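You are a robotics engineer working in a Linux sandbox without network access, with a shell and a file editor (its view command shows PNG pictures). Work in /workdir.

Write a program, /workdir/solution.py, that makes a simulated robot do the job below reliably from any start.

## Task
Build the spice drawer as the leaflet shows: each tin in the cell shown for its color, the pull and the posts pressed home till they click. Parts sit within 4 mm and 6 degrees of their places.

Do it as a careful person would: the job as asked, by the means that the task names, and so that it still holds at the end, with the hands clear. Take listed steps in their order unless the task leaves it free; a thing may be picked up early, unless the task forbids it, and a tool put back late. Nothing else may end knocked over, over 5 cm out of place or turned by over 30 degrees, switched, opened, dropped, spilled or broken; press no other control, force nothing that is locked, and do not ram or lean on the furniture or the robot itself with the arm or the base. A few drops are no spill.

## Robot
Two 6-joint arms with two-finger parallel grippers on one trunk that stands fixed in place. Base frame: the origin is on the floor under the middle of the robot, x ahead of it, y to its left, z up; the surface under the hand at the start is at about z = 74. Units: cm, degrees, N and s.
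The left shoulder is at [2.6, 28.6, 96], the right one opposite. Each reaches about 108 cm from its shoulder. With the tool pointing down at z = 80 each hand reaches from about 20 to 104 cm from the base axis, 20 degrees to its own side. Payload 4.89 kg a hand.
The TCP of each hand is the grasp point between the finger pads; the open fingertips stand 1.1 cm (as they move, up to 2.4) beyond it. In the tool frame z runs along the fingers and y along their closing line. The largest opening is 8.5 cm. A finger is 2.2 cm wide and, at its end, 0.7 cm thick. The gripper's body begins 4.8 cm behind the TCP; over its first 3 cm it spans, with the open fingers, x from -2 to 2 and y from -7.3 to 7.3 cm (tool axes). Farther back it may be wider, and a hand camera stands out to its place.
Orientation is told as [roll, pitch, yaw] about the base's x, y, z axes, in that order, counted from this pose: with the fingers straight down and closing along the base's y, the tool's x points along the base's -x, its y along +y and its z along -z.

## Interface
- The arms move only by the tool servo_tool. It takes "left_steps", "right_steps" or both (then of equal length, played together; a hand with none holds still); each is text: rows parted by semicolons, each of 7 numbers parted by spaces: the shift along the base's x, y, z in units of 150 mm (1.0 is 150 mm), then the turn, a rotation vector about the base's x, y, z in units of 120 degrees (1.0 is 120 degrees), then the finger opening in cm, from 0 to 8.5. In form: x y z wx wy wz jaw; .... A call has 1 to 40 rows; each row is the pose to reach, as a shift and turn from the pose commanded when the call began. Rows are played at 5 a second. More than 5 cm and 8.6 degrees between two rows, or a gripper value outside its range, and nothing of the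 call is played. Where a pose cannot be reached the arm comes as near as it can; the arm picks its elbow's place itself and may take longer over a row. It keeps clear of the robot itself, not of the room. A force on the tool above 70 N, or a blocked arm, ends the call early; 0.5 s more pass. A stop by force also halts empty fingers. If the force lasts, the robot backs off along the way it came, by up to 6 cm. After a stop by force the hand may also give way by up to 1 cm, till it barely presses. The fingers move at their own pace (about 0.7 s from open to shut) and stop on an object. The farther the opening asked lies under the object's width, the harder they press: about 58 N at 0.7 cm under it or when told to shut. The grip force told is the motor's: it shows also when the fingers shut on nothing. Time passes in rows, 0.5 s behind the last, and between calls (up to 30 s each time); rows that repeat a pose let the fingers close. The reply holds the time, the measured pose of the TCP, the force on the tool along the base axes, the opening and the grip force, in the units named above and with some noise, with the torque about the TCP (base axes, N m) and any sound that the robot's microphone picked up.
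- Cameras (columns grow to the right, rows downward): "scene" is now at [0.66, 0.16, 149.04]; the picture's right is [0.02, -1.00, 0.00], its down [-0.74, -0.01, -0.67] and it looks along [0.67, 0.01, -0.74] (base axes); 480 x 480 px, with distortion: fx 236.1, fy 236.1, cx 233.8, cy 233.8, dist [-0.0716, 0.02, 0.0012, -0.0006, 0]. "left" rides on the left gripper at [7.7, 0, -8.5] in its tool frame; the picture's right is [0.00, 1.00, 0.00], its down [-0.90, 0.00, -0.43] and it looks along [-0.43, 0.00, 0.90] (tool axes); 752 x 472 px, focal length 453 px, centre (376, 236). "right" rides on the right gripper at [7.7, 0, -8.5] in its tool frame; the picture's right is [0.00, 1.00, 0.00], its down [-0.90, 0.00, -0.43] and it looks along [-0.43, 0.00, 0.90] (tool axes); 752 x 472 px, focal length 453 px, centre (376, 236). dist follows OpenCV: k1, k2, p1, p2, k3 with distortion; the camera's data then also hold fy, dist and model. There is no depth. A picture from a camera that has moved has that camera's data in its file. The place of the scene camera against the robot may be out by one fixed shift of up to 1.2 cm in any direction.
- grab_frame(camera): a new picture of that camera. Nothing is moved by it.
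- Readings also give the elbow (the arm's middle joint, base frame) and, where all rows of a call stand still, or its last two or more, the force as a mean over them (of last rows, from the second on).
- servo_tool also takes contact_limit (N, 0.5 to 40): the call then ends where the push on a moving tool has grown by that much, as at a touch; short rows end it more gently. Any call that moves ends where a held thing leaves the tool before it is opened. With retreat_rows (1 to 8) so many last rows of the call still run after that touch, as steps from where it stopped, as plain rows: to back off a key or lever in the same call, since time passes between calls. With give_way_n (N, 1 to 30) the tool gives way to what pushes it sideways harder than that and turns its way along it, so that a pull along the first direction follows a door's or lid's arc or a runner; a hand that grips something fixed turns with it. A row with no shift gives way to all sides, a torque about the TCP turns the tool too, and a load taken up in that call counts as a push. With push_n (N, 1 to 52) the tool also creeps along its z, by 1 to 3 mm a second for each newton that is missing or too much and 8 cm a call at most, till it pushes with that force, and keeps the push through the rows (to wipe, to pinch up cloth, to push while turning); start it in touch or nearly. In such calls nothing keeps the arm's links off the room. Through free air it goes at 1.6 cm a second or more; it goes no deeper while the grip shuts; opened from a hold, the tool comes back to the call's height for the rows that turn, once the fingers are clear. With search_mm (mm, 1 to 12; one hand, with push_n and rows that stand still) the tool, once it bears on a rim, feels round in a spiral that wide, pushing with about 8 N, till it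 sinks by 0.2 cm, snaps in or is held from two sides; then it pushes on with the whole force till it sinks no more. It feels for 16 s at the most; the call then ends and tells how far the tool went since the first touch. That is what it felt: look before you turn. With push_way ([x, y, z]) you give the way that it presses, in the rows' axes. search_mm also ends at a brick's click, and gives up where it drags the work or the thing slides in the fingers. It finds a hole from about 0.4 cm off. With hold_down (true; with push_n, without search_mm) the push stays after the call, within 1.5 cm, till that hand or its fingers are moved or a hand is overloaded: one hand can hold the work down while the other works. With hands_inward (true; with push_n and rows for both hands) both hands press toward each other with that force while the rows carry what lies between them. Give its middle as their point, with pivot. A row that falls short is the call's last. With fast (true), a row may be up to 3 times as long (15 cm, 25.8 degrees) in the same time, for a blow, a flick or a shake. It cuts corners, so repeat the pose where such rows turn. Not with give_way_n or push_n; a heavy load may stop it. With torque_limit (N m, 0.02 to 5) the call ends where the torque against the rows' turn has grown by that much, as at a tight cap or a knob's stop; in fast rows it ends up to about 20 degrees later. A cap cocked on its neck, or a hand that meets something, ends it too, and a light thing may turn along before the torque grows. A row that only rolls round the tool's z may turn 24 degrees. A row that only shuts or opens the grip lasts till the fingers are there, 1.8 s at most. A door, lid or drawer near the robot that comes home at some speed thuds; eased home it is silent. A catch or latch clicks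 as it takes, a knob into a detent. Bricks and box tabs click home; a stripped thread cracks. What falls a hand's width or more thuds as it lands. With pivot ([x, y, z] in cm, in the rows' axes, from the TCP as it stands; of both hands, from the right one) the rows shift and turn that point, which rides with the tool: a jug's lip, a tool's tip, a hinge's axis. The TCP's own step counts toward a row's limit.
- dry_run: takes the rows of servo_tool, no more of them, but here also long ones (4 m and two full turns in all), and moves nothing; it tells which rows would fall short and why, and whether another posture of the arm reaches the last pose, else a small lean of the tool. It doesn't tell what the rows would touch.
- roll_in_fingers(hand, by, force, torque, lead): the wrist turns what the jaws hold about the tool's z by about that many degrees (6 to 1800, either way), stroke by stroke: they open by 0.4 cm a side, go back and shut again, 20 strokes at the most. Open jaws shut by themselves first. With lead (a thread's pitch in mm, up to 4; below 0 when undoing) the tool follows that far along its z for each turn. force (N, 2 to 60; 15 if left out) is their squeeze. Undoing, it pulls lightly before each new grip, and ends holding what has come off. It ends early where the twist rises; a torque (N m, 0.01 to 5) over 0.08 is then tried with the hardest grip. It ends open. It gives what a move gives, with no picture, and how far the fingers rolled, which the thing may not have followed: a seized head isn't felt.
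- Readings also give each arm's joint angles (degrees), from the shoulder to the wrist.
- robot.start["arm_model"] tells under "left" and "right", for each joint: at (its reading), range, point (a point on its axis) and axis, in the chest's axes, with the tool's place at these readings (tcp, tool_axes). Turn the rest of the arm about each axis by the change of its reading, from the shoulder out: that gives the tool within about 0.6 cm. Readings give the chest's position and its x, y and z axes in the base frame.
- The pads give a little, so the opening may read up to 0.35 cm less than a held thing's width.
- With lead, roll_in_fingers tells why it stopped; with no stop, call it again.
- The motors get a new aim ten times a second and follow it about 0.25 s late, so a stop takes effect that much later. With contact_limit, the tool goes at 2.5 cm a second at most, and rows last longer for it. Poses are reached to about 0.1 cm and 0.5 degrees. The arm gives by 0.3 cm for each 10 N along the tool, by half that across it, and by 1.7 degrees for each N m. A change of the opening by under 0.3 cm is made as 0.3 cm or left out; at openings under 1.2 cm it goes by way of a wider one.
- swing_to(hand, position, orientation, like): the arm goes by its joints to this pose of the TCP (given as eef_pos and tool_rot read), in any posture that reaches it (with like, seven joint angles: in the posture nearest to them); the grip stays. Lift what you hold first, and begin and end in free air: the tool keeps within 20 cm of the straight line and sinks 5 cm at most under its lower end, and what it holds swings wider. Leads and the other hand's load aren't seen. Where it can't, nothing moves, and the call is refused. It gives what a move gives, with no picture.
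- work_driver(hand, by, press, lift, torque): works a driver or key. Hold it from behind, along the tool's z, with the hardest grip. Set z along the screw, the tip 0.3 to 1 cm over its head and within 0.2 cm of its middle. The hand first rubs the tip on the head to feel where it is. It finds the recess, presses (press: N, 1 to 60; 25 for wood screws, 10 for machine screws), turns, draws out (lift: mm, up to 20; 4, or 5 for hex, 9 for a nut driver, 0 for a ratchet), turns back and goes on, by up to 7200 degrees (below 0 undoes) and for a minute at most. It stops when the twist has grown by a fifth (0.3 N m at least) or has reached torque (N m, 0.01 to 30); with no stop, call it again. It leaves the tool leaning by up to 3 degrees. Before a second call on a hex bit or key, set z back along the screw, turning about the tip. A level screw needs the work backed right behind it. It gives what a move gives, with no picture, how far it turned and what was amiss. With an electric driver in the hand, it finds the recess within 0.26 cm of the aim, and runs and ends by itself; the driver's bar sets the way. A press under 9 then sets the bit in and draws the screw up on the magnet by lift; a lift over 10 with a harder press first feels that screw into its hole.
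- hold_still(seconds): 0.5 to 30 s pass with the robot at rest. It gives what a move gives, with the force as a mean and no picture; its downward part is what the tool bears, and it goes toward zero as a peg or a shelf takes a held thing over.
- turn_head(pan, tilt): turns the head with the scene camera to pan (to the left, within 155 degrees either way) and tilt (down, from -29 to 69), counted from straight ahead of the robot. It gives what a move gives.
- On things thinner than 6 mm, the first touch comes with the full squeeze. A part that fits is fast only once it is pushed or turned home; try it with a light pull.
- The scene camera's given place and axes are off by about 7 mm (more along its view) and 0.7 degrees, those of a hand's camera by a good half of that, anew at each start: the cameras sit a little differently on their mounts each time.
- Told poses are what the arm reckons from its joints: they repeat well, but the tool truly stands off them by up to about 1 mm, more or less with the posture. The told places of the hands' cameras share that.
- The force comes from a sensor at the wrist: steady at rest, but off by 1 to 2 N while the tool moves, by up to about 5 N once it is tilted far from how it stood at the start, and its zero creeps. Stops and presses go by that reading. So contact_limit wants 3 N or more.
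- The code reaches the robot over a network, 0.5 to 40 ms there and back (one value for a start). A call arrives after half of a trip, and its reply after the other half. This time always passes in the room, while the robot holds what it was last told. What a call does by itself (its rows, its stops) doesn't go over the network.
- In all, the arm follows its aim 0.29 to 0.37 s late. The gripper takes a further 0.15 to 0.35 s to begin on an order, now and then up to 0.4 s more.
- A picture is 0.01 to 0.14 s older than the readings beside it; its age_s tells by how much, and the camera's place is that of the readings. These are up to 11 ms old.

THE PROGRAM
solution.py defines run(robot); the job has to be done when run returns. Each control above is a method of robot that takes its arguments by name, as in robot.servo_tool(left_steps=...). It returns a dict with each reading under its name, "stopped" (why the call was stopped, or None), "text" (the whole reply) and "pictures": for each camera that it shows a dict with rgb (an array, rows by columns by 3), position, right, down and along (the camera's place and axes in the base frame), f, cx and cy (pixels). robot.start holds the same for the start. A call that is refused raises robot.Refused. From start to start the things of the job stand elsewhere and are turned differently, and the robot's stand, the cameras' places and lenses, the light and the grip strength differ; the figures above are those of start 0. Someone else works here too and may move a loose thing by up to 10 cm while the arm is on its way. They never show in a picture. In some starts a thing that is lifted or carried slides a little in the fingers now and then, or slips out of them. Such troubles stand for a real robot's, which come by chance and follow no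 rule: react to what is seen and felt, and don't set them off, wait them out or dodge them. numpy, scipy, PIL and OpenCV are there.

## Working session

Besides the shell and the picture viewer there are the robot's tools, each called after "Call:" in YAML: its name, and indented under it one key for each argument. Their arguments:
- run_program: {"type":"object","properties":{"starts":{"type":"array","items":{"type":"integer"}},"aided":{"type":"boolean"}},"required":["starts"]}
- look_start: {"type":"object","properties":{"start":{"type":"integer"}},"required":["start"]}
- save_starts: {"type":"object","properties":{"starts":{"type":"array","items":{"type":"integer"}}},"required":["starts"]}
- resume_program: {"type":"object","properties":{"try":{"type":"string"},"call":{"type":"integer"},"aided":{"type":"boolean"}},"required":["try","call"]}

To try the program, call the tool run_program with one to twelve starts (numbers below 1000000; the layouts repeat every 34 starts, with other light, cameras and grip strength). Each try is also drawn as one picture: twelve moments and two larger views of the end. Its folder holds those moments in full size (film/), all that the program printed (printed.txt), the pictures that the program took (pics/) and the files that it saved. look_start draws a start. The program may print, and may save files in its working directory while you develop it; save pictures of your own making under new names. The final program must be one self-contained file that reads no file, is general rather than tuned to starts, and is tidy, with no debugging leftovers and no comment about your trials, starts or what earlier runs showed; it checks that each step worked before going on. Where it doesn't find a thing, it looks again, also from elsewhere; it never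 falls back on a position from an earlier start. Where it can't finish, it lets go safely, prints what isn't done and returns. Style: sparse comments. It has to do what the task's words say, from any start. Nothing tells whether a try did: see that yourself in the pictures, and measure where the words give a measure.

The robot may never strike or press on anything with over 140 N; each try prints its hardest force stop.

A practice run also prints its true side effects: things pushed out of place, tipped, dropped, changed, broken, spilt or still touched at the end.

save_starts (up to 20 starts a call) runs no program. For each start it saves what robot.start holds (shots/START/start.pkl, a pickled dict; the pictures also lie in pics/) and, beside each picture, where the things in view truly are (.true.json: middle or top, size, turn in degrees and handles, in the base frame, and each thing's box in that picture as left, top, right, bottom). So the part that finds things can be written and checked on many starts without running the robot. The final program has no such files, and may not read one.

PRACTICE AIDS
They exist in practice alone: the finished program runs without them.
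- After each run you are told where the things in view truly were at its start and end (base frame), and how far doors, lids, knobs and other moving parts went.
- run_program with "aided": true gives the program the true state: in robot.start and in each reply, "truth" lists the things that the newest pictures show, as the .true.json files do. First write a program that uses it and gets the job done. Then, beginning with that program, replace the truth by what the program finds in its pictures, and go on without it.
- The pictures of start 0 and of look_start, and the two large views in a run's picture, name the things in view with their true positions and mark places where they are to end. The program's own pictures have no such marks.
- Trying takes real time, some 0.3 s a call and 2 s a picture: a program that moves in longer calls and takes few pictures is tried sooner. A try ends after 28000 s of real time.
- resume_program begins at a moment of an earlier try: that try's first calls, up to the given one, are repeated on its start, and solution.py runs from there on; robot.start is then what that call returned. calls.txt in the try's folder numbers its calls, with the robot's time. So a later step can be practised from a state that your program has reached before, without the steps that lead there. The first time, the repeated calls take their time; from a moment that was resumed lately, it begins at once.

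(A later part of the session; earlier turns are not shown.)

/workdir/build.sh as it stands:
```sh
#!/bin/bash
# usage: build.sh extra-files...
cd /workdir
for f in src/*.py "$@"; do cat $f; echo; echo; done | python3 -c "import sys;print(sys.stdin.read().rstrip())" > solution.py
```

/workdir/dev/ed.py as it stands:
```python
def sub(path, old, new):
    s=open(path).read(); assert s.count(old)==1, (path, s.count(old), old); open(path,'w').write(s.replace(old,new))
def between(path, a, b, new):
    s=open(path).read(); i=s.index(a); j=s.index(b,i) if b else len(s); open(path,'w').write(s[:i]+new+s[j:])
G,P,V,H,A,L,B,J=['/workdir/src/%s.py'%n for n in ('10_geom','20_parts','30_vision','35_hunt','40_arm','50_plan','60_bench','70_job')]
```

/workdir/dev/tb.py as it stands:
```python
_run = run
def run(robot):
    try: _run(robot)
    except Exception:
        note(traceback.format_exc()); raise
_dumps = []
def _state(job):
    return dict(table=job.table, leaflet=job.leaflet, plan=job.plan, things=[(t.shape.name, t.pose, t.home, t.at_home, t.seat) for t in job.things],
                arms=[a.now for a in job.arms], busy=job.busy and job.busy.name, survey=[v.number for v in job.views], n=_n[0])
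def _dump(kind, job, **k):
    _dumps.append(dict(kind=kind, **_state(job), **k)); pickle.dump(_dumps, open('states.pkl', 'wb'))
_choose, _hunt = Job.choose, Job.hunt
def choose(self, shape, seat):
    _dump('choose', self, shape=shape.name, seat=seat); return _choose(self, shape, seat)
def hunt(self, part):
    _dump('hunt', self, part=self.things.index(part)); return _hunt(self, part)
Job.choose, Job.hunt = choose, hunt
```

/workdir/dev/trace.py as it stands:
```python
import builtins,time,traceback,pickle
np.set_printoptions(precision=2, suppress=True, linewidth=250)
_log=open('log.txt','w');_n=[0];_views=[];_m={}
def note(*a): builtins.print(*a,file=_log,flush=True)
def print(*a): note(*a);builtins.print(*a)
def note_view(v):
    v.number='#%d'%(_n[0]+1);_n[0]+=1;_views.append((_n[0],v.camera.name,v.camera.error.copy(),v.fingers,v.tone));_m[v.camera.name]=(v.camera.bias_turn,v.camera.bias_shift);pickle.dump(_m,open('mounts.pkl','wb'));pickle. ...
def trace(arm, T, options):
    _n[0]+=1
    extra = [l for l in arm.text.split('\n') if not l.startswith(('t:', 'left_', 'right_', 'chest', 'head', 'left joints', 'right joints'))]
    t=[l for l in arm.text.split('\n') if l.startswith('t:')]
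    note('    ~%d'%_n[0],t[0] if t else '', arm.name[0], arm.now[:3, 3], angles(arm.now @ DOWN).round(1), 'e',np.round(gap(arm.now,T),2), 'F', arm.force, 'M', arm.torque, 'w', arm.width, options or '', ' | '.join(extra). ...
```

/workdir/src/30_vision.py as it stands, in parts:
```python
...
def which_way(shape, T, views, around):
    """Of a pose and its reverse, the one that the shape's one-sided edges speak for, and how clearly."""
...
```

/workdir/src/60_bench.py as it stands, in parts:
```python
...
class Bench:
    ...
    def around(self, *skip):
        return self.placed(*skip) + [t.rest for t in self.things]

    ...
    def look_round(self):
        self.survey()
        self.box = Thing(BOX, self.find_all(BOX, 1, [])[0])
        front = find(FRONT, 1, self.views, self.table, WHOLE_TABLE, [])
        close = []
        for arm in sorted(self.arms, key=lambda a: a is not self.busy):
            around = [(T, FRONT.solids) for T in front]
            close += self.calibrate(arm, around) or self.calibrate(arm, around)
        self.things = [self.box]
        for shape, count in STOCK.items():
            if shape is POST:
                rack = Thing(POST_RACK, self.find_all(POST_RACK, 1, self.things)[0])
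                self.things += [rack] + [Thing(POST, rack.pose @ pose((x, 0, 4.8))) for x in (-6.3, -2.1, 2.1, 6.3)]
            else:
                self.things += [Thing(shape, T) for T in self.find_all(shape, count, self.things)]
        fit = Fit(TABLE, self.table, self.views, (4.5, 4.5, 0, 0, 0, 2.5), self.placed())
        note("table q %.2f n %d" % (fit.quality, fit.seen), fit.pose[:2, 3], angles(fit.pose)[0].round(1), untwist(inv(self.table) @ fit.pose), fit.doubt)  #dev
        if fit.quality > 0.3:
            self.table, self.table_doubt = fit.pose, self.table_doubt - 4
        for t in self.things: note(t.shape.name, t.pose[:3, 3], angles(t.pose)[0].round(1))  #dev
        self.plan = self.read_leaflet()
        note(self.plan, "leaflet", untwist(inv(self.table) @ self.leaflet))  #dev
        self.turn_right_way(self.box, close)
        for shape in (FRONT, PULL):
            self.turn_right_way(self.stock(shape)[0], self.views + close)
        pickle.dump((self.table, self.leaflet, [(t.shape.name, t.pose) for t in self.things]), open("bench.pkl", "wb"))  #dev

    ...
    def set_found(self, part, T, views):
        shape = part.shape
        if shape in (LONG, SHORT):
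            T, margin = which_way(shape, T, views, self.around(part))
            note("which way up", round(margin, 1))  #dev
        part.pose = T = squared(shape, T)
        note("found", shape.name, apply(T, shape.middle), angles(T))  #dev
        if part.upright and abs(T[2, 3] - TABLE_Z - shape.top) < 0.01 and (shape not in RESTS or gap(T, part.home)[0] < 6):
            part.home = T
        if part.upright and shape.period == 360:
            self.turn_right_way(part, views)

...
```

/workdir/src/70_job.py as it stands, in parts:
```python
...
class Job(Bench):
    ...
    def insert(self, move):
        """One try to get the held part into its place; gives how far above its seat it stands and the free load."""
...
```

```bash
cd /workdir; cat src/70_job.py
```

```text
# ---------------------------------------------------------------- the job

HOVER = 8.0
WITHDRAWN = pose((0, 0, -11))
REST_PLAY = (4.3, 20.0)
SWEEPS = [(0, 0.3), (0.15, 0.3), (-0.3, 0.3), (0.45, 0.4), (-0.6, 0.4)]


class Move:
    """One way to handle a part: the arm, the tool's pose in the part's frame, the width held and the opening before.

    yaw: of the wrist as it takes the part. meeting: the part's pose where it is taken from the other hand.
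    seat: the part's pose in the box's frame. drop: how far above that it is let go.
    """

    def __init__(self, cost, arm, part, grip, width, jaw, yaw=None):
        self.cost, self.arm, self.part, self.grip, self.width, self.jaw, self.yaw = cost, arm, part, grip, width, jaw, yaw
        self.shape, self.how = part.shape, HANDLING[part.shape]
        self.meeting, self.seat, self.drop, self.tries = None, None, 0, 0
        self.depth = self.how.depth if part.at_home else 4.5

    def but(self, **changes):
        other = copy.copy(self)
        vars(other).update(changes)
        return other

    def reverse(self):
        """Takes the part to be the other way round than was thought."""
        self.grip = self.shape.reverse @ self.grip
        self.part.correct(self.part.pose @ self.shape.reverse)

    @property
    def holding(self):
        return self.arm.jaw == 0 and abs(self.arm.width - self.width + 0.1) < 0.35


class Draw:
    """One way to slide a part across its length, by two fingers behind one side; with skew it turns by so much."""

    def __init__(self, part, side, skew, distance):
        self.part, self.skew, self.distance = part, skew, distance
        self.jaw = WIDE if part.shape in RESTS else 3.0
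        self.lever = (self.jaw / 2 + 0.5) * np.sign(skew)
        self.edge = pose(yaw=side) @ pose((-0.5 * self.lever, part.shape.high[1], 0))
        self.start = part.pose @ self.edge

    def change(self, distance):
        return self.start @ pose(yaw=self.skew) @ pose((0, -distance, 0)) @ inv(self.start)

    def stops(self, hook):
        frame = self.part.pose @ self.edge @ pose(yaw=self.skew)
        return [frame @ shifted(hook, (self.lever, y, z))
                for y, z in ((0.6, HOVER), (0.6, 2), (0.6, 0), (-self.distance, 0))]


class Job(Bench):
    def __init__(self, robot):
        super().__init__(robot)
        self.drawn = dict.fromkeys(STOCK, np.eye(4))
        self.current = None

    # ---- choosing a grip

    @staticmethod
    def judge(planner, T, width, gaps, drops=(0,), hover=HOVER):
        """Cost, wrist yaw, opening and drop for the fingers round a part at this pose, or None if they don't fit."""
        jaws = [min(width + 2 * side, WIDE) for side in gaps]
        if not planner.arm.posture(T) or not planner.free(backed(T, hover), jaws[0], 0.1):
            return None
        for drop, (k, jaw) in itertools.product(drops, enumerate(jaws)):
            rooms = np.array([planner.room(backed(T, drop + up), jaw) for up in (0, hover / 2)]).min(0)
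            if rooms[0] >= 0 and rooms[1] >= 0.1:
                spare, yaw, _ = planner.arm.posture(backed(T, hover))
                return 2 * drop + k + 3 * max(0, 0.6 - rooms[1]) + 0.5 * max(0, 5 - spare), yaw, jaw, drop
        return None

    def takes(self, part, arm):
        """Ways for the arm to get hold of a part as it stands or lies, roughly the best first."""
        planner, shape = self.planner(arm, [part], alone=True), part.shape
        for cost, grip, width in top_grips(shape) * bool(part.upright) + any_grips(shape) * (not part.at_home):
            T = part.pose @ grip
            if T[2, 2] < -0.55 and abs(T[2, 1]) < 0.75 and planner.lowest(T, width) > TABLE_Z:
                fits = self.judge(planner, T, width, HANDLING[shape].gaps)
                if fits:
                    yield Move(cost + fits[0] + 0.6 * (arm is not self.busy), arm, part, grip, width, fits[2], fits[1])

    def puts(self, take, seat, planner, known):
        """The ways in which this hold lets the part be put in its seat."""
        how = take.how
        level = take.grip[2, 2] < -0.45 and abs(take.grip[2, 1]) < 0.01 and (take.grip @ MOUNT)[2, 2] < -0.5
        for turn in how.turns if level else ():
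            goal = self.box.pose @ seat @ pose(yaw=turn) @ take.grip
            key = tuple(np.round(goal.ravel(), 2) + 0)
            if key not in known:
                known[key] = self.judge(planner, goal, take.width, (0.35,), how.drops, how.entry + 4)
            if known[key]:
                cost, yaw, _, drop = known[key]
                yield take.but(cost=take.cost + cost + abs(take.yaw - yaw) / 90, seat=seat @ pose(yaw=turn), drop=drop)

    def moves(self, seat, parts):
        """Ways for either arm to take one of the parts and put it in the seat, the best first."""
        found = []
        for arm, part in itertools.product(self.arms, parts):
            planner, known = self.planner(arm, [part], alone=True), {}
            for take in self.takes(part, arm):
                if len(found) > 8 and take.cost > min(m.cost for m in found) + 3:
                    break
                found += self.puts(take, seat, planner, known)
        return sorted(found, key=lambda m: m.cost)

    def carrier(self, move, alone=False):
        load = apply(inv(move.grip), move.shape.outline((50, 0, 0))[:, 0])
        return self.planner(move.arm, [move.part], load[::len(load) // 60 + 1], alone)

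    def first_with_way(self, moves):
        for move in moves[:4] + moves[4::len(moves) // 12 + 1]:
            start = backed(move.part.pose @ move.grip, move.how.lift + 1.5)
            if self.carrier(move, alone=True).route(start, self.over_seat(move), move.width, 60):
                return [move]
        return None

    def choose(self, shape, seat):
        """The holds, in their order, that bring a part of this shape to the seat. A part out of its place goes first."""
        for part in self.stock(shape):
            holds = not part.at_home and (self.first_with_way(self.moves(seat, [part])) or self.relay(part, seat))
            if holds:
                return holds
        moves = self.moves(seat, self.stock(shape))
        if (not moves or moves[0].cost > 8.5) and self.draw_near(shape, seat, moves[0].cost if moves else np.inf):
            self.look_again(shape)
            moves = self.moves(seat, self.stock(shape))
        holds = self.first_with_way(moves)
        if not holds:
            any(self.drag_clear(part) for part in self.stock(shape))
            raise Trouble("no arm can bring the %s to its place" % shape.name)
        return holds

    # ---- drawing a far part nearer

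    def draws(self, shape, seat):
        """The cost of fitting a part after each way to draw it along, with that way."""
        group = [t for t in self.things if t.shape is shape]
        empty = [t for t in self.stock(POST_RACK) if not self.stock(POST)]
        full = Solids(self.placed(*group, *empty) + [t.rest for t in self.things if t not in group and t.seat is None])
        light = Solids([(t.pose, t.shape.solids) for t in empty] + [t.rest for t in self.things if t not in group])
        solids = [(t.home, s) for t in group for s in RESTS.get(shape, []) + shape.solids * (t.seat is None)]
        footprint = np.concatenate([apply(T, [s[:3] + s[3:6] * (u, v, -1) for u in np.linspace(-1, 1, 9) for v in (-1, 1)])
                                    for T, s in solids]) + (0, 0, 0.5)
        distances, skews = (np.arange(1.2, 5.5, 0.6), (0, 15, -15)) if shape in RESTS else (np.arange(2.0, 21, 2), (0, 10, -10, 32, -32))
        middle = shifted(group[0].home, (group[-1].home - group[0].home)[:3, 3] / 2)
        before = [(t.pose, t.home) for t in group]
        for part, side, skew in itertools.product(self.stock(shape), (0, 180), skews):
            tight = 1.5
            for distance in distances:
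                draw = Draw(part, side, skew, distance)
                points = apply(draw.change(distance), footprint)
                astray = np.greater(gap(draw.change(distance) @ middle, inv(self.drawn[shape]) @ middle), REST_PLAY).any()
                if full.distance(points).min() < 0.1 or (astray if shape in RESTS else light.distance(points).min() < 0.5):
                    break
                self.move_stock(shape, draw.change(distance))
                moves = self.moves(seat, [part])
                for thing, was in zip(group, before):
                    thing.pose, thing.home = was
                if moves:
                    yield moves[0].cost + 0.1 * distance + tight + bool(skew) + (light.distance(points).min() < 0), draw
                    tight /= 2

    def draw_near(self, shape, seat, cost):
        """Hooks a part that is hard to reach and slides it, with its rest, to where it is easier; tells whether it did."""
        if not shape.period or not all(t.at_home for t in self.stock(shape)):
            return False
        for new_cost, draw in sorted(self.draws(shape, seat), key=lambda d: d[0]):
            for hook, arm in itertools.product(hooks(draw.jaw), self.nearest_arms(draw.part.pose[:3, 3])):
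                planner, stops = self.planner(arm, [draw.part], alone=True), draw.stops(hook)
                if new_cost < cost - 1.5 and all(min(planner.room(T, draw.jaw)) > -0.25 for T in stops):
                    note("draw", shape.name, arm.name, draw.distance, round(cost, 1), round(new_cost, 1), angles(stops[0] @ DOWN), draw.skew)  #dev
                    self.use(arm)
                    if self.go(arm, stops[:1], self.planner(arm), draw.jaw):
                        self.pull_along(arm, draw, hook)
                        return True
        return False

    def pull_along(self, arm, draw, hook):
        self.sight(draw.part, arm.look())
        _, above, behind, end = draw.stops(hook)
        way = (end - behind)[:3, 3] / gap(end, behind)[0]
        arm.move(above, step=1.5, rest=1)
        if arm.move(behind, step=0.4, contact_limit=5):
            arm.move(end, step=0.4, contact_limit=10)
            slid = max(0, draw.distance - gap(arm.now, end)[0])
            self.move_stock(draw.part.shape, draw.change(slid))
            self.drawn[draw.part.shape] = draw.change(slid) @ self.drawn[draw.part.shape]
            arm.move(shifted(arm.now, -0.7 * way), step=0.5)
        arm.move(raised(arm.now, 6), step=1.2)

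    def drag_clear(self, part):
        """Drags a lying part into the open with a fingertip on its back; tells whether it did."""
        shape, others = part.shape, Solids(self.around(part) + [self.stand()])
        points, spot = apply(part.pose, shape.outline((50, 0, 0))[:, 0]), apply(part.pose, shape.middle)
        spot[2] = min(points[:, 2].max(), spot[2] + np.min(shape.bounds[3:6] / np.abs(part.pose[2, :3]).clip(0.01)))
        tight, ways = others.distance(points).min(), []
        if tight > 6 or part.upright and shape is not PULL:
            return False
        for length, heading in itertools.product((4, 7, 10, 14, 19), range(0, 360, 15)):
            way = apply(pose(yaw=heading), (length, 0, 0))
            rooms = [others.distance(points + way * k).min() for k in np.linspace(0.05, 1, 20)]
            if min(rooms) > min(tight, 0) - 0.3 and np.all(np.abs(apply(inv(self.table), spot + way)[:2]) < (27, 50)):
                ways.append((0.15 * length + 0.1 * way[0] - min(rooms[-1], 8) - min(np.mean(rooms[:6]), 2), way))
        for _, way in sorted(ways, key=lambda w: w[0])[:12]:
            touching = self.touch(part, spot, way)
            if touching:
                arm = touching[0]
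                start = arm.now
                arm.nudge(np.array([0, 0, -0.2]))
                arm.move(shifted(arm.now, way), step=0.4, contact_limit=15)
                note("  dragged", shape.name, spot, way, (arm.now - start)[:3, 3], arm.force)  #dev
                part.correct(shifted(part.pose, (arm.now - start)[:3, 3] * (1, 1, 0)))
                arm.move(raised(arm.now, 6), step=0.8)
                return True
        return False

    # ---- taking a part

    def take(self, move):
        arm, part = move.arm, move.part
        self.use(arm)
        planner = self.planner(arm)
        hovers = (backed(part.pose @ move.grip, HOVER + more) for more in (4, 2, 0))
        if not self.go(arm, (T for T in hovers if planner.free(T, WIDE, 0.3)), planner):
            if not self.go(arm, [backed(part.pose @ move.grip, HOVER)], planner, move.jaw):
                raise Trouble("no way to the " + part.shape.name)
        if part.upright:
            self.sight(part, arm.look())
        goal = part.pose @ move.grip
        if np.any(np.less(self.planner(arm, [part]).room(goal, move.jaw), (-0.5, -0.25))):
            raise Trouble("no room for the fingers at the " + part.shape.name)
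        self.current = move
        arm.move(backed(goal, move.depth + 1.5), move.jaw, step=1.5, rest=1)
        if arm.play(arm.line(arm.now, goal, 0.5) + [goal], contact_limit=5) or gap(arm.now, goal)[0] < 0.2:
            arm.grip(0)
        if not move.holding:
            part.misses += 1
            raise Trouble("the fingers missed the " + part.shape.name)
        move.grip = inv(part.pose) @ arm.now
        if part.at_home:
            arm.move(backed(arm.now, move.how.lift + 1.5), step=0.8)
        elif self.stuck(move, backed(arm.now, move.how.entry + 1.5)):
            self.let_go(move)
            raise Trouble("the %s is stuck" % part.shape.name)
        self.check_hold(move)

    @staticmethod
    def stuck(move, goal):
        """Lifts the held part to the goal; where something heavy comes along, it goes back down and tells so."""
        arm, start = move.arm, move.arm.now
        if arm.move(goal, step=0.5, rest=1, contact_limit=7) or not arm.stopped or not move.holding:
            return False
        note("  STUCK", arm.force)  #dev
        arm.lower(start[2, 3], 10)
        return True

    @staticmethod
    def check_hold(move):
        if not move.holding:
            move.part.pose = move.arm.now @ inv(move.grip)
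            raise Trouble("the %s slipped out of the fingers" % move.shape.name)

    def in_hand(self, move, view):
        """The pose of the held part; where it has plainly slid in the fingers, the grip is set right."""
        shape, turn = move.shape, bool(move.shape.period)
        square = pose(yaw=angles(move.grip @ DOWN)[0] * (not turn))
        guess = view.hand @ inv(move.grip) @ square
        firm = Fit(shape, guess, [view], (0.1 if turn else 0.35, 0.25, 0, 0, 0, 0.6 * turn),
                   spread=(0.01 if turn else 0.15, 0.1, 0.01, 0, 0, 0.2 * turn))
        slid = Fit(shape, guess, [view], (1.5, 0.25, 2.0, 0, 8, 0.5 * turn))
        note("in hand", view.number, "q %.2f n %d" % (firm.quality, firm.seen), untwist(inv(guess) @ firm.pose)[[0, 1, 5]], "loose %.2f" % slid.quality, untwist(inv(guess) @ slid.pose)[[0, 2, 4]])  #dev
        margin = 0.12 if move.tries > 1 else 0.33
        margin += getattr(move, 'blind', 0)  #dev
< truncated lines 279-322 >
... a @ b < 0.8:
            return None
        if apart(hand_at(giver.grip, giver.jaw), hand_at(taker.grip, taker.jaw)) < 0.5:
            return None
        across, up = (b - a) * giver.arm.side / np.linalg.norm(a - b), -(a + b) / np.linalg.norm(a + b)
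        frame = pose((giver.grip[:3, 3] + taker.grip[:3, 3]) / 2)
        frame[:3, :3] = np.c_[np.cross(across, up), across, up]
        for yaw, x in itertools.product((0, 25, -25, 50, -50), (58, 48, 68)):
            T = pose((x, 0, 102), yaw) @ inv(frame)
            stops = {m: (T @ m.grip, T @ m.grip @ WITHDRAWN) for m in (giver, taker)}
            if all(planners[m.arm].free(P, WIDE, 2) for m in stops for P in stops[m]):
                (held, left), (taken, before) = ([m.arm.spheres(P, m.jaw) for P in stops[m]] for m in stops)
                if apart(held, taken) > 0.49 and min(apart(held, before), apart(left, taken)) > 4.2:
                    return T
        return None

    def relay(self, part, seat):
        """Holds by one hand and the other that bring a part from where it lies to its seat, or None."""
        planners = {arm: self.planner(arm, [part], alone=True) for arm in self.arms}
        chains = [[take] for arm in self.arms for take in itertools.islice(self.takes(part, arm), 150)]
        side, lasts, middles = HANDLING[part.shape].gaps[0], [], []
        for arm in self.arms:
            known = {}
            for (cost, grip, width), up in itertools.product(top_grips(part.shape), (0, 0.6)[:1 + (part.shape is POST)]):
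                hold = Move(cost + up, arm, part, raised(grip, up), width, width + 2 * side, 0)
                lasts += sorted(self.puts(hold, seat, planners[arm], known), key=lambda m: m.cost)[:1]
            middles += [Move(cost, arm, part, grip, width, min(width + 2 * side, WIDE)) for cost, grip, width in any_grips(part.shape)[::7]]

        def joined(takers):
            pairs = sorted(itertools.product(chains, takers), key=lambda p: p[0][-1].cost + p[1].cost)
            meetings = ((chain, taker, self.meeting(chain[-1], taker, planners)) for chain, taker in pairs)
            return next((chain + [taker.but(meeting=T)] for chain, taker, T in meetings if T is not None), None)

        holds = joined(lasts)
        if not holds:
            chains = [chain for chain in (joined([middle]) for middle in middles) if chain]
            holds = joined(lasts)
        return holds

    def hand_over(self, giver, taker):
        part, before = giver.part, giver.part.pose
        self.carry(giver, [taker.meeting @ giver.grip])
        part.pose = giver.arm.now @ inv(giver.grip)
        goal = part.pose @ taker.grip
        if self.go(taker.arm, [goal @ WITHDRAWN], self.planner(taker.arm), taker.jaw):
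            if taker.arm.move(goal, step=0.5, rest=1, contact_limit=5):
                taker.arm.grip(0)
            if not taker.holding:
                taker.arm.grip(taker.jaw)
                taker.arm.move(goal @ WITHDRAWN, step=1.5)
        if not taker.holding:
            self.park(taker.arm)
            self.check_hold(giver)
            part.pose = before
            raise Trouble("the %s could not change hands" % part.shape.name)
        self.current = taker
        giver.arm.grip(giver.jaw)
        giver.arm.move(giver.arm.now @ WITHDRAWN, step=1.5)
        self.use(taker.arm)
        part.pose = part.home

    # ---- putting it in

    def over_seat(self, move):
        return raised(self.box.pose @ move.seat @ move.grip, move.how.entry + 2.5)

    def peeks(self, move):
        """Tool poses near the seat that show much of the box."""
        above, planner = self.over_seat(move), self.carrier(move)
        inward = np.r_[self.box.pose[:2, 3] - above[:2, 3], 0]
        inward *= min(0.7, 8 / max(np.linalg.norm(inward), 1))
        up = np.array([0, 0, max(2, CARRY_Z - planner.lowest(above, move.width))])
        poses = (shifted(above, a * inward + b * up) for a, b in ((1, 1), (0.5, 1), (0, 1), (1, 0.5), (0, 0.5), (0, 0)))
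        return (T for T in poses if planner.free(T, move.width, 0.3))

    def fit_box(self, move, view):
        around = self.placed(self.box, move.part) + [(self.in_hand(move, view), move.shape.solids)]
        fit = Fit(BOX, self.box.pose, [view], (1, 1, 0.15, 0, 0, 2), around, (1, 1, 0.04, 0, 0, 2))
        note("box", "q %.2f n %d" % (fit.quality, fit.seen), untwist(inv(self.box.pose) @ fit.pose)[[0, 1, 2, 5]], fit.doubt[[0, 1, 2, 5]])  #dev
        return fit

    def find_box(self, move):
        """Checks the box's pose from over the seat or, where that isn't plain, from farther in and up."""
        self.carry(move, [self.over_seat(move)])
        fit = self.fit_box(move, move.arm.look())
        if fit.seen > 45 and fit.quality > 0.55:
            return self.set_box(fit.pose)
        self.carry(move, self.peeks(move))
        view = move.arm.look()
        fit = self.fit_box(move, view)
        if fit.seen <= 25:
            return None
        if fit.quality > (0.25 if np.less(gap(fit.pose, self.box.pose), (0.3, 0.7)).all() else 0.42):
            return self.set_box(fit.pose)
        for T in find(BOX, 1, [view], self.box.pose, (13, 13), []):
            self.set_box(turned_like(T, self.box.pose))
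            fit = self.fit_box(move, view)
            if fit.seen > 25 and fit.quality > 0.42:
                return self.set_box(fit.pose)
        raise Trouble("the box is not where it was")

    def aim(self, move):
        """Looks at the drawer and the held part from close by; gives the tool's pose with the part in its seat."""
        view = move.arm.look()
        held = self.in_hand(move, view)
        base = self.seated(FRONT)[0] if move.shape is PULL else self.box
        around = self.placed(base, move.part) + [(held, move.shape.solids)]
        fit = Fit(base.shape, base.pose, [view], (0.3, 0.3, 0.1, 0, 0, 0.5), around, (0.06, 0.06, 0.02, 0, 0, 0.12))
        note("base", "q %.2f n %d" % (fit.quality, fit.seen), untwist(inv(base.pose) @ fit.pose)[[0, 1, 2, 5]], fit.doubt[[0, 1, 2, 5]])  #dev
        if fit.quality * min(fit.seen, 25) > 10.5:
            self.set_box(fit.pose @ inv(base.pose) @ self.box.pose)
        return self.box.pose @ move.seat @ inv(held) @ view.hand

    @staticmethod
    def ease_in(arm, goal, entry, frame):
        """Lowers a part through its entry by feel: it follows chamfers and sweeps over a rim that it lands on."""
        axes, enough = frame[:3, :3], min(0.6, entry / 2)
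        free, load, sweeps = arm.nudge(np.zeros(3)), np.zeros(6), 0
        for _ in range(30):
            force, depth = load[:3] @ axes, goal[2, 3] + entry - arm.now[2, 3]
            note("  depth %.2f" % depth, "at", (arm.now[:3, 3] - goal[:3, 3]) @ axes[:, :2], "F", force, "M", load[3:] @ axes)  #dev
            if force[2] < 1.5 and depth > enough:
                return True
            if force[2] < 1.5:
                shifts = [(0, 0, -0.2 if depth > -0.3 else -0.3)]
            elif np.hypot(*force[:2]) > max(1.0, 0.5 * force[2]):
                shifts = [(*(0.1 * force[:2] / np.hypot(*force[:2])), 0)]
            elif depth > enough:
                return True
            elif sweeps < len(SWEEPS):
                along, across = SWEEPS[sweeps]
                side = np.r_[np.arange(0.1, across + 0.01, 0.1), across, np.arange(across - 0.1, -0.01, -0.1)]
                shifts = [(along, y, 0) for y in np.r_[0, side, -side]]
                sweeps += 1
                note("  sweep", along, across)  #dev
            else:
                return False
            load = arm.nudge(*(axes @ by for by in shifts)) - free
        return False

    def insert(self, move):
        """One try to get the held part into its place; gives how far above its seat it stands and the free load."""
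        arm, how = move.arm, move.how
        self.find_box(move)
        aside = self.box.pose[:3, 0] * (-0.4 if move.shape is FRONT else 0)
        above = shifted(self.over_seat(move), aside)
        self.carry(move, [above])
        arm.move(raised(above, -1.2 if move.shape is FRONT else -1.7), step=0.5, rest=2, contact_limit=6)
        self.check_hold(move)
        goal = self.aim(move)
        if move.shape is FRONT:
            arm.move(raised(shifted(goal, aside), how.entry + 0.4), step=0.5, rest=1)
        arm.settle(raised(goal, how.entry + 0.4))
        free = np.r_[arm.force, arm.torque]
        if self.ease_in(arm, goal, how.entry, self.box.pose @ move.seat):
            arm.lower(goal[2, 3] + move.drop - 0.15, 8)
        self.check_hold(move)
        left = arm.now[2, 3] - goal[2, 3]
        note("  left", round(left, 2))  #dev
        return left, free

    def put(self, move):
        arm, part, how = move.arm, move.part, move.how
        clicks = arm.clicks
        while True:
            move.tries += 1
            left, free = self.insert(move)
            if left < move.drop + how.slack or self.stuck(move, raised(arm.now, how.entry + 2.5 - left)):
                break
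            if move.tries == 3 or left < how.entry - 1.2:
                if part.shape is PULL:
                    move.reverse()
                raise Trouble("the %s would not go in" % part.shape.name)
        if how.click and arm.clicks == clicks:
            arm.press(48, free, left + 0.4)
        part.seat = move.seat
        self.set_box(self.box.pose)
        self.let_go(move)
        view = arm.look()
        fit = Fit(part.shape, part.pose, [view], (0.4, 0.3, 1.0, 0, 2, 1 * bool(part.shape.period)), self.placed(part))
        note("seated", view.number, "q %.2f n %d" % (fit.quality, fit.seen), untwist(inv(part.pose) @ fit.pose))  #dev
        if arm.clicks == clicks if how.click else abs(left) > 0.2 or fit.quality < 0.3:
            self.press_home(part)

    def touch(self, part, spot, way=(0, 0, 0)):
        """Sets a shut fingertip on this spot of a part, with room to go that way; gives the arm, the tool's height for
        the spot and the free load, or None."""
        for arm in self.busy, self.other(self.busy):
            planner = self.planner(arm, [part], alone=True)
            poses = [T for T in (shifted(T, spot) for T in presses()) if planner.free(raised(T, 6), WIDE, 0.3)
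                     and all(planner.free(shifted(T, np.multiply(way, k)), 0, 0.1) for k in (0, 0.25, 0.5, 1))]
            poses.sort(key=lambda T: 4 * gap(T, tool(T[:3, 3], angles(T @ DOWN)[0]))[1] + gap(T, arm.now)[1])
            if poses:
                self.use(arm)
                if self.go(arm, (raised(T, 6) for T in poses), self.planner(arm), 0):
                    top, free = arm.now[2, 3] - 6, arm.nudge(np.zeros(3))
                    arm.lower(top - 0.6, 4, step=0.2)
                    return arm, top, free
        return None

    def press_on(self, part, offset, force):
        """Presses on the part's top; gives how far above its seat the part then stands there."""
        touching = self.touch(part, apply(part.pose, (offset, 0, 0)))
        if not touching:
            raise Trouble("the %s can't be pressed home" % part.shape.name)
        arm, top, free = touching
        left = arm.press(force, free, arm.now[2, 3] - top + 0.5) - top
        note("  pressed on", offset, force, round(left, 2))  #dev
        arm.move(raised(arm.now, top + 6 - arm.now[2, 3]), step=1.2)
        return left

    def press_home(self, part):
        """Presses a part down until it clicks, or at its higher end until it is felt to be home at both."""
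        clicks, reach = sum(arm.clicks for arm in self.arms), part.shape.high[0] - 3.5
        ends = (-reach, reach) if reach > 2 else (0,)
        if HANDLING[part.shape].click:
            lefts = [self.press_on(part, 0, 50)]
            home = sum(arm.clicks for arm in self.arms) > clicks
        else:
            lefts = [self.press_on(part, end, 0) for end in ends]
            for force in (20, 25, 30):
                if max(lefts) > 0.3:
                    self.press_on(part, ends[np.argmax(lefts)], force)
                    lefts = [self.press_on(part, end, 0) for end in ends]
            home = np.abs(lefts).max() <= 0.3
        if not home:
            part.pose, part.seat = raised(part.pose, max(np.mean(lefts), 0)), None
            raise Trouble("the %s is not home" % part.shape.name)

    # ---- the steps

    def stages(self):
        """The leaflet's steps, each with the shapes and seats of its parts."""
        front = pose((-15.48, 0, 6.0), -90)
        return [[(LONG, pose((0, y, 0))) for y in ROWS],
                [(SHORT, pose((x, 0, 0), 90)) for x in COLUMNS],
                [(FRONT, front)],
                [(PULL, front @ pose((0, -0.69, -0.05)))],
                [(TINS[colour], pose((*self.plan[colour], 2.4))) for colour in TINS],
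                [(POST, pose((x, y, 4.8))) for x, y in HOLES],
                [(RAIL, pose((0, y, 4.6))) for y in (-10.4, 10.4)]]

    def free_hand(self):
        """After a trouble, leaves the hand empty and above the things."""
        move = self.current
        if move and move.holding:
            with contextlib.suppress(Trouble):
                self.set_down(move)
        if self.current:
            if move.holding:
                move.arm.lower(TABLE_Z, 4, step=0.5)
                move.part.pose = move.arm.now @ inv(move.grip)
            self.let_go(move)

    def fit(self, holds):
        for m in holds: note("chose", m.shape.name, m.arm.name, round(m.cost, 1), "w", m.width, "grip", m.grip[:3, 3], angles(m.grip @ DOWN), "at", angles((m.part.pose if m.meeting is None else m.meeting) @ m.grip @ DOWN), round(m.jaw, 1), m.drop)  #dev
        self.take(holds[0])
        for giver, taker in zip(holds, holds[1:]):
            self.hand_over(giver, taker)
        self.put(holds[-1])

    def fit_all(self, stage):
        """Fits the parts of one step; a part that can't be got hold of waits for the others."""
        troubles = 0
        while stage:
            (shape, seat), holds = stage[0], None
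            note("=====", shape.name)  #dev
            try:
                holds = self.choose(shape, seat)
                self.fit(holds)
                stage = stage[1:]
            except Trouble as trouble:
                note("TROUBLE", trouble)  #dev
                troubles += 1
                self.free_hand()
                if troubles > 8:
                    raise
                self.look_again(shape)
                stage = stage if holds else stage[1:] + stage[:1]

    def build(self):
        self.look_round()
        for stage in self.stages():
            self.fit_all(stage)


def run(robot):
    job = Job(robot)
    try:
        job.build()
        print("The spice drawer is built.")
    except Trouble as trouble:
        left = [shape.name for shape, count in STOCK.items() for _ in range(count - len(job.seated(shape)))]
        print("Stopped: %s. Not fitted: %s." % (trouble, ", ".join(left)))
    for arm in job.arms:
        with contextlib.suppress(Trouble):
            job.park(arm)
```

```bash
cd /workdir; python3 - <<'E'
import sys;sys.path.insert(0,'dev')
from ed import *
sub(B,"(4.5, 4.5, 0, 0, 0, 2.5)","(5.5, 5, 0, 0, 0, 3)")
E
awk '/===== pull/{p=1} /===== blue/{p=0} p' runs/027_start168/log.txt | grep -v "depth\|~.* l \[ 40\|press" | cut -c1-190 | head -70; sed -n 275,325p src/70_job.py
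```

```text
===== pull
chose pull left 3.3 w 3.8 grip [0. 0. 1.] [180.  -0.   0.] at [-121.81   -0.      0.  ] 5.8 0
    ~229 t: 479.5 l [95.71 29.77 84.82] [-121.6    0.1   -0.4] e [0.04 0.47] F [-0.6  0.5  0.2] M [-0.05 -0.08 -0.02] w 8.52  
sight pull #230 q 0.76 n 54 [-0.04 -0.04  0.14]
    ~231 t: 481.2 l [95.73 29.65 79.63] [-121.6   -0.1    0.3] e [0.06 0.33] F [0.1 1.  0.5] M [-0.12  0.01 -0.02] w 5.83  
    ~232 t: 483.2 l [95.71 29.66 77.23] [-121.6   -0.1    0.2] e [0.38 0.24] F [ 0.8 -0.4  3. ] M [ 0.    0.07 -0.02] w 5.83 {'contact_limit': 5} stopped in row 7 (left hand): touch
TROUBLE the fingers missed the pull
    ~233 t: 484.7 l [95.71 29.66 77.25] [-121.6   -0.1    0.2] e [0.02 0.  ] F [ 0.4 -0.3  2.1] M [-0.01  0.09 -0.01] w 5.83  
    ~234 t: 485.9 l [95.72 29.68 79.48] [-121.6   -0.1    0.3] e [0.03 0.1 ] F [ 0.6  0.6 -0.1] M [-0.08  0.07 -0.04] w 5.83  
    ~235 t: 487.8 l [95.75 29.65 84.47] [-121.6   -0.1    0.3] e [0.07 0.  ] F [0.  0.6 0.4] M [-0.08 -0.02 -0.02] w 8.52  
    ~236 t: 493.6 l [ 39.94  41.98 105.95] [ 0.   0.1 -0.1] e [0.08 0.14] F [0.3 0.3 0.7] M [-0.03  0.03 -0.01] w 8.52  
    ~237 t: 496.2 r [ 74.32 -38.99 107.29] [ 0.3 20.2 -0.2] e [0.09 0.41] F [-0.5  0.5  0.5] M [-0.06 -0.07  0.06] w 8.47  
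    ~239 t: 497.7 r [ 87.5  -38.94 105.45] [ 0.1 -0.1  0.1] e [0.09 0.15] F [ 0.3  0.4 -0.7] M [-0.05  0.04  0.  ] w 8.47  
    ~241 t: 499.6 r [ 87.62 -17.13 104.71] [-0.1  0.1 12. ] e [0.11 0.2 ] F [ 0.6 -0.4  0.7] M [0.03 0.09 0.01] w 8.47  
    ~243 t: 501.5 r [ 68.73 -11.01 106.85] [0.1 9.8 0.1] e [0.11 0.22] F [ 0.9 -0.4  0.2] M [ 0.05  0.13 -0.01] w 8.47  
    ~245 t: 504.4 r [ 40.06 -41.97 105.98] [0.1 0.2 0.2] e [0.07 0.3 ] F [ 0.8  0.6 -0.6] M [-0.07  0.13  0.01] w 8.47  
    ~246 t: 507.5 l [ 74.22  17.09 107.27] [-0.3 19.7 -0.3] e [0.09 0.49] F [1.  0.6 0.2] M [-0.12  0.1   0.01] w 8.52  
    ~248 t: 509.2 l [ 87.49  23.15 104.78] [  0.5   0.1 -11.8] e [0.02 0.49] F [ 1.4  0.1 -0.6] M [-0.05  0.17 -0.02] w 8.52  
    ~250 t: 511.1 l [ 87.44  45.01 105.47] [ 0.   0.1 -0.2] e [0.06 0.23] F [0.7 0.2 0.2] M [-0.03  0.1  -0.02] w 8.52  
    ~252 t: 512.6 l [ 74.22  45.05 107.19] [ 0.  19.8  0.2] e [0.06 0.31] F [0.8 1.3 0.1] M [-0.19  0.09  0.04] w 8.52  
box again q 0.87 [ 0.02  0.01  0.    0.   -0.   -0.09]
again pull [-4.13  5.03  0.    0.   -0.   -0.53]
===== pull
chose pull left 1.4 w 3.8 grip [0. 0. 1.] [180.  -0.   0.] at [-122.21    0.     -0.  ] 5.8 0
    ~254 t: 519.4 l [89.3  28.81 88.85] [-121.9    0.3   -0.1] e [0.05 0.44] F [-0.2  0.6  0.7] M [-0.08 -0.03 -0.02] w 8.52  
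sight pull #255 q 0.41 n 50 [-0.05 -0.24 -0.26]
    ~256 t: 521.7 l [89.39 28.63 79.61] [-122.9   -0.2    0.1] e [0.05 0.48] F [0.  0.4 1.2] M [-0.04 -0.01 -0.02] w 5.83  
    ~257 t: 523.7 l [89.47 28.62 76.83] [-122.4    0.2   -0.2] e [0.06 0.29] F [0.2 0.4 0.5] M [-0.05  0.03 -0.02] w 5.83 {'contact_limit': 5} 
    ~258 t: 525.8 l [89.47 28.63 76.87] [-122.4    0.2   -0.2] e [0.04 0.  ] F [0.5 0.3 0.6] M [-0.04  0.07 -0.02] w 4.25  
TROUBLE the fingers missed the pull
    ~259 t: 527.6 l [89.47 28.63 76.87] [-122.4    0.2   -0.2] e [0. 0.] F [0.7 0.3 0.6] M [-0.03  0.11 -0.02] w 4.49  
    ~260 t: 528.8 l [89.46 28.63 79.1 ] [-122.4    0.2   -0.2] e [0.03 0.  ] F [0.2 0.6 0.1] M [-0.08  0.03 -0.04] w 4.49  
    ~261 t: 530.7 l [89.42 28.62 84.06] [-122.4    0.3   -0.2] e [0.07 0.1 ] F [0.4 0.7 0.1] M [-0.09  0.06 -0.03] w 8.47  
    ~263 t: 537.8 r [ 74.34 -39.   107.2 ] [ 0.1 19.9 -0.4] e [0.07 0.42] F [0.2 0.7 0.5] M [-0.08  0.01  0.07] w 8.47  
    ~265 t: 539.3 r [ 87.53 -38.95 105.47] [0.  0.2 0.2] e [0.06 0.29] F [ 0.4  0.6 -0.4] M [-0.09  0.06 -0.02] w 8.47  
    ~267 t: 541.2 r [ 87.58 -17.06 104.77] [ 0. -0. 12.] e [0.05 0.07] F [ 0.9 -0.5  0.4] M [0.04 0.14 0.01] w 8.47  
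    ~269 t: 543.1 r [ 68.8  -11.01 106.85] [0.  9.9 0. ] e [0.06 0.12] F [ 0.7  0.3 -0.8] M [-0.03  0.11  0.01] w 8.47  
    ~271 t: 546.0 r [ 39.98 -42.04 105.97] [ 0.  -0.2  0. ] e [0.05 0.2 ] F [ 1.4  0.2 -0.3] M [-0.02  0.22 -0.02] w 8.47  
    ~272 t: 548.9 l [ 74.21  16.99 107.21] [-0.1 20.1  0. ] e [0.03 0.2 ] F [0.4 1.3 0.1] M [-0.19  0.04  0.05] w 8.47  
    ~274 t: 550.6 l [ 87.49  23.2  104.85] [  0.5   0.1 -12.2] e [0.07 0.49] F [ 1.7 -0.2 -0.7] M [ 0.    0.22 -0.03] w 8.47  
    ~276 t: 553.4 l [ 87.51  45.03 105.46] [ 0.  -0.   0.2] e [0.04 0.21] F [0.1 0.1 0.5] M [ 0.    0.02 -0.03] w 8.47  
    ~278 t: 555.7 l [ 74.22  44.96 107.21] [-0.1 19.9  0. ] e [0.07 0.2 ] F [0.9 1.1 0.2] M [-0.18  0.09  0.02] w 8.47  
box again q 0.85 [ 0.03  0.01  0.   -0.   -0.   -0.11]
    ~280 t: 558.0 l [82.87 24.24 96.83] [ 0.2  0.3 11.8] e [0.06 0.38] F [-1.3  1.   1.5] M [-0.16 -0.15 -0.08] w 8.47  
    ~282 t: 559.5 l [86.73 28.68 98.15] [0.  9.8 0. ] e [0.04 0.21] F [0.5 0.3 0.5] M [-0.05  0.06 -0.01] w 8.47  
    ~284 t: 562.8 l [89.47 35.17 97.34] [-89.9  -0.    0.1] e [0.05 0.11] F [-0.2 -0.2  0.6] M [ 0.04 -0.05 -0.01] w 8.47  
hunt pull ['#281', '#283', '#285'] q 0.71 off 0.1 [89.49 28.72 75.04] [-0.    0.48  0.87]
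found pull [89.49 28.72 75.04] [57.75  0.1  29.  ]
===== pull
chose pull left 4.9 w 4.226405091800832 grip [-1.01  0.76  0.63] [-165.8    26.71   29.39] at [-123.98   29.85   -3.46] 6.2 0
chose pull right 8.8 w 3.8 grip [2.8  0.   0.71] [ 0. 40.  0.] at [-61.71  33.59  16.58] 5.8 0
    ~286 t: 595.1 l [89.51 27.49 88.75] [-124.2   29.7   -3.4] e [0.05 0.3 ] F [-1.9  0.5  2. ] M [-0.13 -0.08 -0.17] w 8.47  
    ~287 t: 596.7 l [89.3  27.69 82.77] [-123.6   29.7   -3.4] e [0.03 0.39] F [-2.2  0.2  1.8] M [-0.1  -0.16 -0.19] w 6.29  
    ~288 t: 600.1 l [89.02 27.8  76.75] [-124.3   30.1   -3.7] e [0.04 0.38] F [-2.3  0.7  2.1] M [-0.18 -0.16 -0.21] w 6.29 {'contact_limit': 5} 
    ~289 t: 602.2 l [89.01 27.81 76.76] [-124.3   30.1   -3.7] e [0.02 0.  ] F [-2.6  0.4  2. ] M [-0.12 -0.2  -0.23] w 4.25  
    ~290 t: 604.4 l [89.21 27.74 79.92] [-124.3   30.1   -3.7] e [0.07 0.  ] F [-2.4 -0.1  0.6] M [-0.03 -0.18 -0.21] w 4.25 {'contact_limit': 7} 
    ~291 t: 610.2 l [61.37  4.87 87.81] [61.3 33.8 10.7] e [0.06 0.31] F [ 3.3 -0.6 -2.6] M [-0.08  0.43 -0.19] w 4.2  
    ~292 t: 612.4 l [ 57.81   1.95 101.91] [114.7  34.5  14.5] e [0.05 0.19] F [ 4.2 -1.2 -3.1] M [-0.1   0.39 -0.3 ] w 4.2  
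    ~293 t: 615.3 r [ 58.18  -8.54 110.94] [-61.8  34.   16.5] e [0.08 0.28] F [ 0.7 -0.6  1.2] M [-0.08  0.14  0.04] w 5.81  
    ~294 t: 620.5 r [ 58.34  -1.98 102.13] [-61.5  33.8  17.1] e [0.11 0.38] F [ 0.3 -0.5  1.6] M [-0.14  0.09  0.02] w 5.81 {'contact_limit': 5} 
    ~295 t: 622.6 r [ 58.31  -1.98 102.13] [-61.7  33.6  16.9] e [0.03 0.27] F [ 0.7 -1.4  1.2] M [-0.07  0.2   0.05] w 3.89  
    ~296 t: 624.4 l [ 57.82   1.96 101.92] [114.6  34.6  14.4] e [0.02 0.14] F [ 3.9 -1.  -2. ] M [-0.09  0.38 -0.27] w 6.29  
    ~297 t: 626.7 l [ 57.78   8.62 110.65] [114.7  34.6  14.4] e [0.05 0.1 ] F [ 3.6 -1.1 -2.7] M [-0.11  0.35 -0.24] w 6.29  
    ~299 t: 637.0 r [63.17 15.3  92.15] [103.3  27.5   0.1] e [0.05 0.11] F [ 0.7 -0.1 -1. ] M [-0.01  0.02 -0.03] w 3.89  
    ~300 t: 639.9 r [65.87 20.64 91.06] [179.7  40.    0. ] e [0.04 0.19] F [ 1.8 -0.4 -0.8] M [ 0.03  0.12 -0.01] w 3.89  
in hand #301 q 0.33 n 27 [-0.   -0.02 -0.25] loose 0.79 [-0.18 -0.3   2.27]
pull leg 0.15
box q 0.91 n 62 [ 0.01  0.04 -0.01 -0.05] [0.02 0.02 0.03 0.06]
    ~302 t: 641.0 r [65.88 20.64 91.04] [-179.8   39.9    0. ] e [0.04 0.37] F [ 1.6 -0.6 -0.6] M [0.06 0.1  0.02] w 3.89  
    ~303 t: 642.9 r [65.95 20.53 89.41] [179.7  39.9   0. ] e [0.1  0.17] F [ 1.1 -0.5 -0.2] M [0.04 0.09 0.01] w 3.89 {'contact_limit': 6} 
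        slid = Fit(shape, guess, [view], (1.5, 0.25, 2.0, 0, 8, 0.5 * turn))
        note("in hand", view.number, "q %.2f n %d" % (firm.quality, firm.seen), untwist(inv(guess) @ firm.pose)[[0, 1, 5]], "loose %.2f" % slid.quality, untwist(inv(guess) @ slid.pose)[[0, 2, 4]])  #dev
        margin = 0.12 if move.tries > 1 else 0.33
        margin += getattr(move, 'blind', 0)  #dev
        if slid.quality > firm.quality + margin and np.greater(gap(guess, slid.pose), (0.5, 2.5)).any():
            note("  SLID")  #dev
            move.grip = square @ inv(slid.pose) @ view.hand
            firm = slid
        if shape is PULL and pull_reversed(view, firm.pose):
            move.reverse()
            raise Trouble("the pull is held back to front")
        return firm.pose @ inv(square)

    def carry(self, move, goals):
        there = self.go(move.arm, goals, self.carrier(move), move.width, holding=True)
        self.check_hold(move)
        if not there:
            raise Trouble("no way on with the " + move.shape.name)

    def let_go(self, move):
        arm = move.arm
        arm.grip(min(max(arm.width, move.width + 0.7), WIDE))
        if arm.now[2, 3] < CARRY_Z + 7:
            arm.move(backed(arm.now, move.depth + 1), step=1)
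            arm.move(backed(arm.now, 5), WIDE, step=1.2, rest=1)
        self.current = None

    def set_down(self, move):
        """Puts the held part back."""
        arm, part, lift = move.arm, move.part, move.how.lift
        self.carry(move, [backed(part.pose @ move.grip, lift + 2 if part.at_home else move.how.entry + 1.5)])
        goal = part.pose @ move.grip
        if part.at_home and lift > 0.3:
            view = arm.look()
            goal = part.pose @ inv(self.in_hand(move, view)) @ view.hand
            arm.move(raised(goal, lift + 0.5), step=0.5, contact_limit=5)
            self.ease_in(arm, goal, lift, part.pose)
            arm.lower(goal[2, 3] - 0.3, 5)
        elif arm.move(backed(goal, 0.8), step=0.5, contact_limit=5):
            arm.move(backed(goal, -0.5), step=0.12, contact_limit=3)
        self.let_go(move)

    # ---- passing a fallen part from hand to hand

    def meeting(self, giver, taker, planners):
        """A pose of the part in the air at which one hand can take it from the other, or None."""
        a, b = giver.grip[:3, 2], taker.grip[:3, 2]
        if giver.arm is taker.arm or not -0.3 < a @ b < 0.8:
            return None
        if apart(hand_at(giver.grip, giver.jaw), hand_at(taker.grip, taker.jaw)) < 0.5:
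            return None
```

```bash
cd /workdir; python3 - <<'E'
import sys;sys.path.insert(0,'dev')
from ed import *
sub(B,'''            T, margin = which_way(shape, T, views, self.around(part))
            note("which way up", round(margin, 1))  #dev
''','''            T = which_way(shape, T, views, self.around(part))[0]
''')
E
./build.sh dev/trace.py dev/tb.py; python3 -c "import solution"; rm -f log.txt; cat dev/sum.sh
```

```text
#!/bin/bash
# sum.sh run : one line of events per start
for d in /workdir/runs/$1_start*; do
  echo "${d##*start}: $(awk '/=====/{p=$2" "$3} /STUCK|TROUBLE|pressed on|SLID|sweep 0 |Traceback/{print p": "$0} /  left /{if ($2>0.5 || $2<-0.3) print p": "$0}' $d/log.txt | sed -E 's/ +/ /g; s/long divider/LD/g; s/short divider/SD/g' | cut -c1-70 | tr '\n' '|')"
done
```

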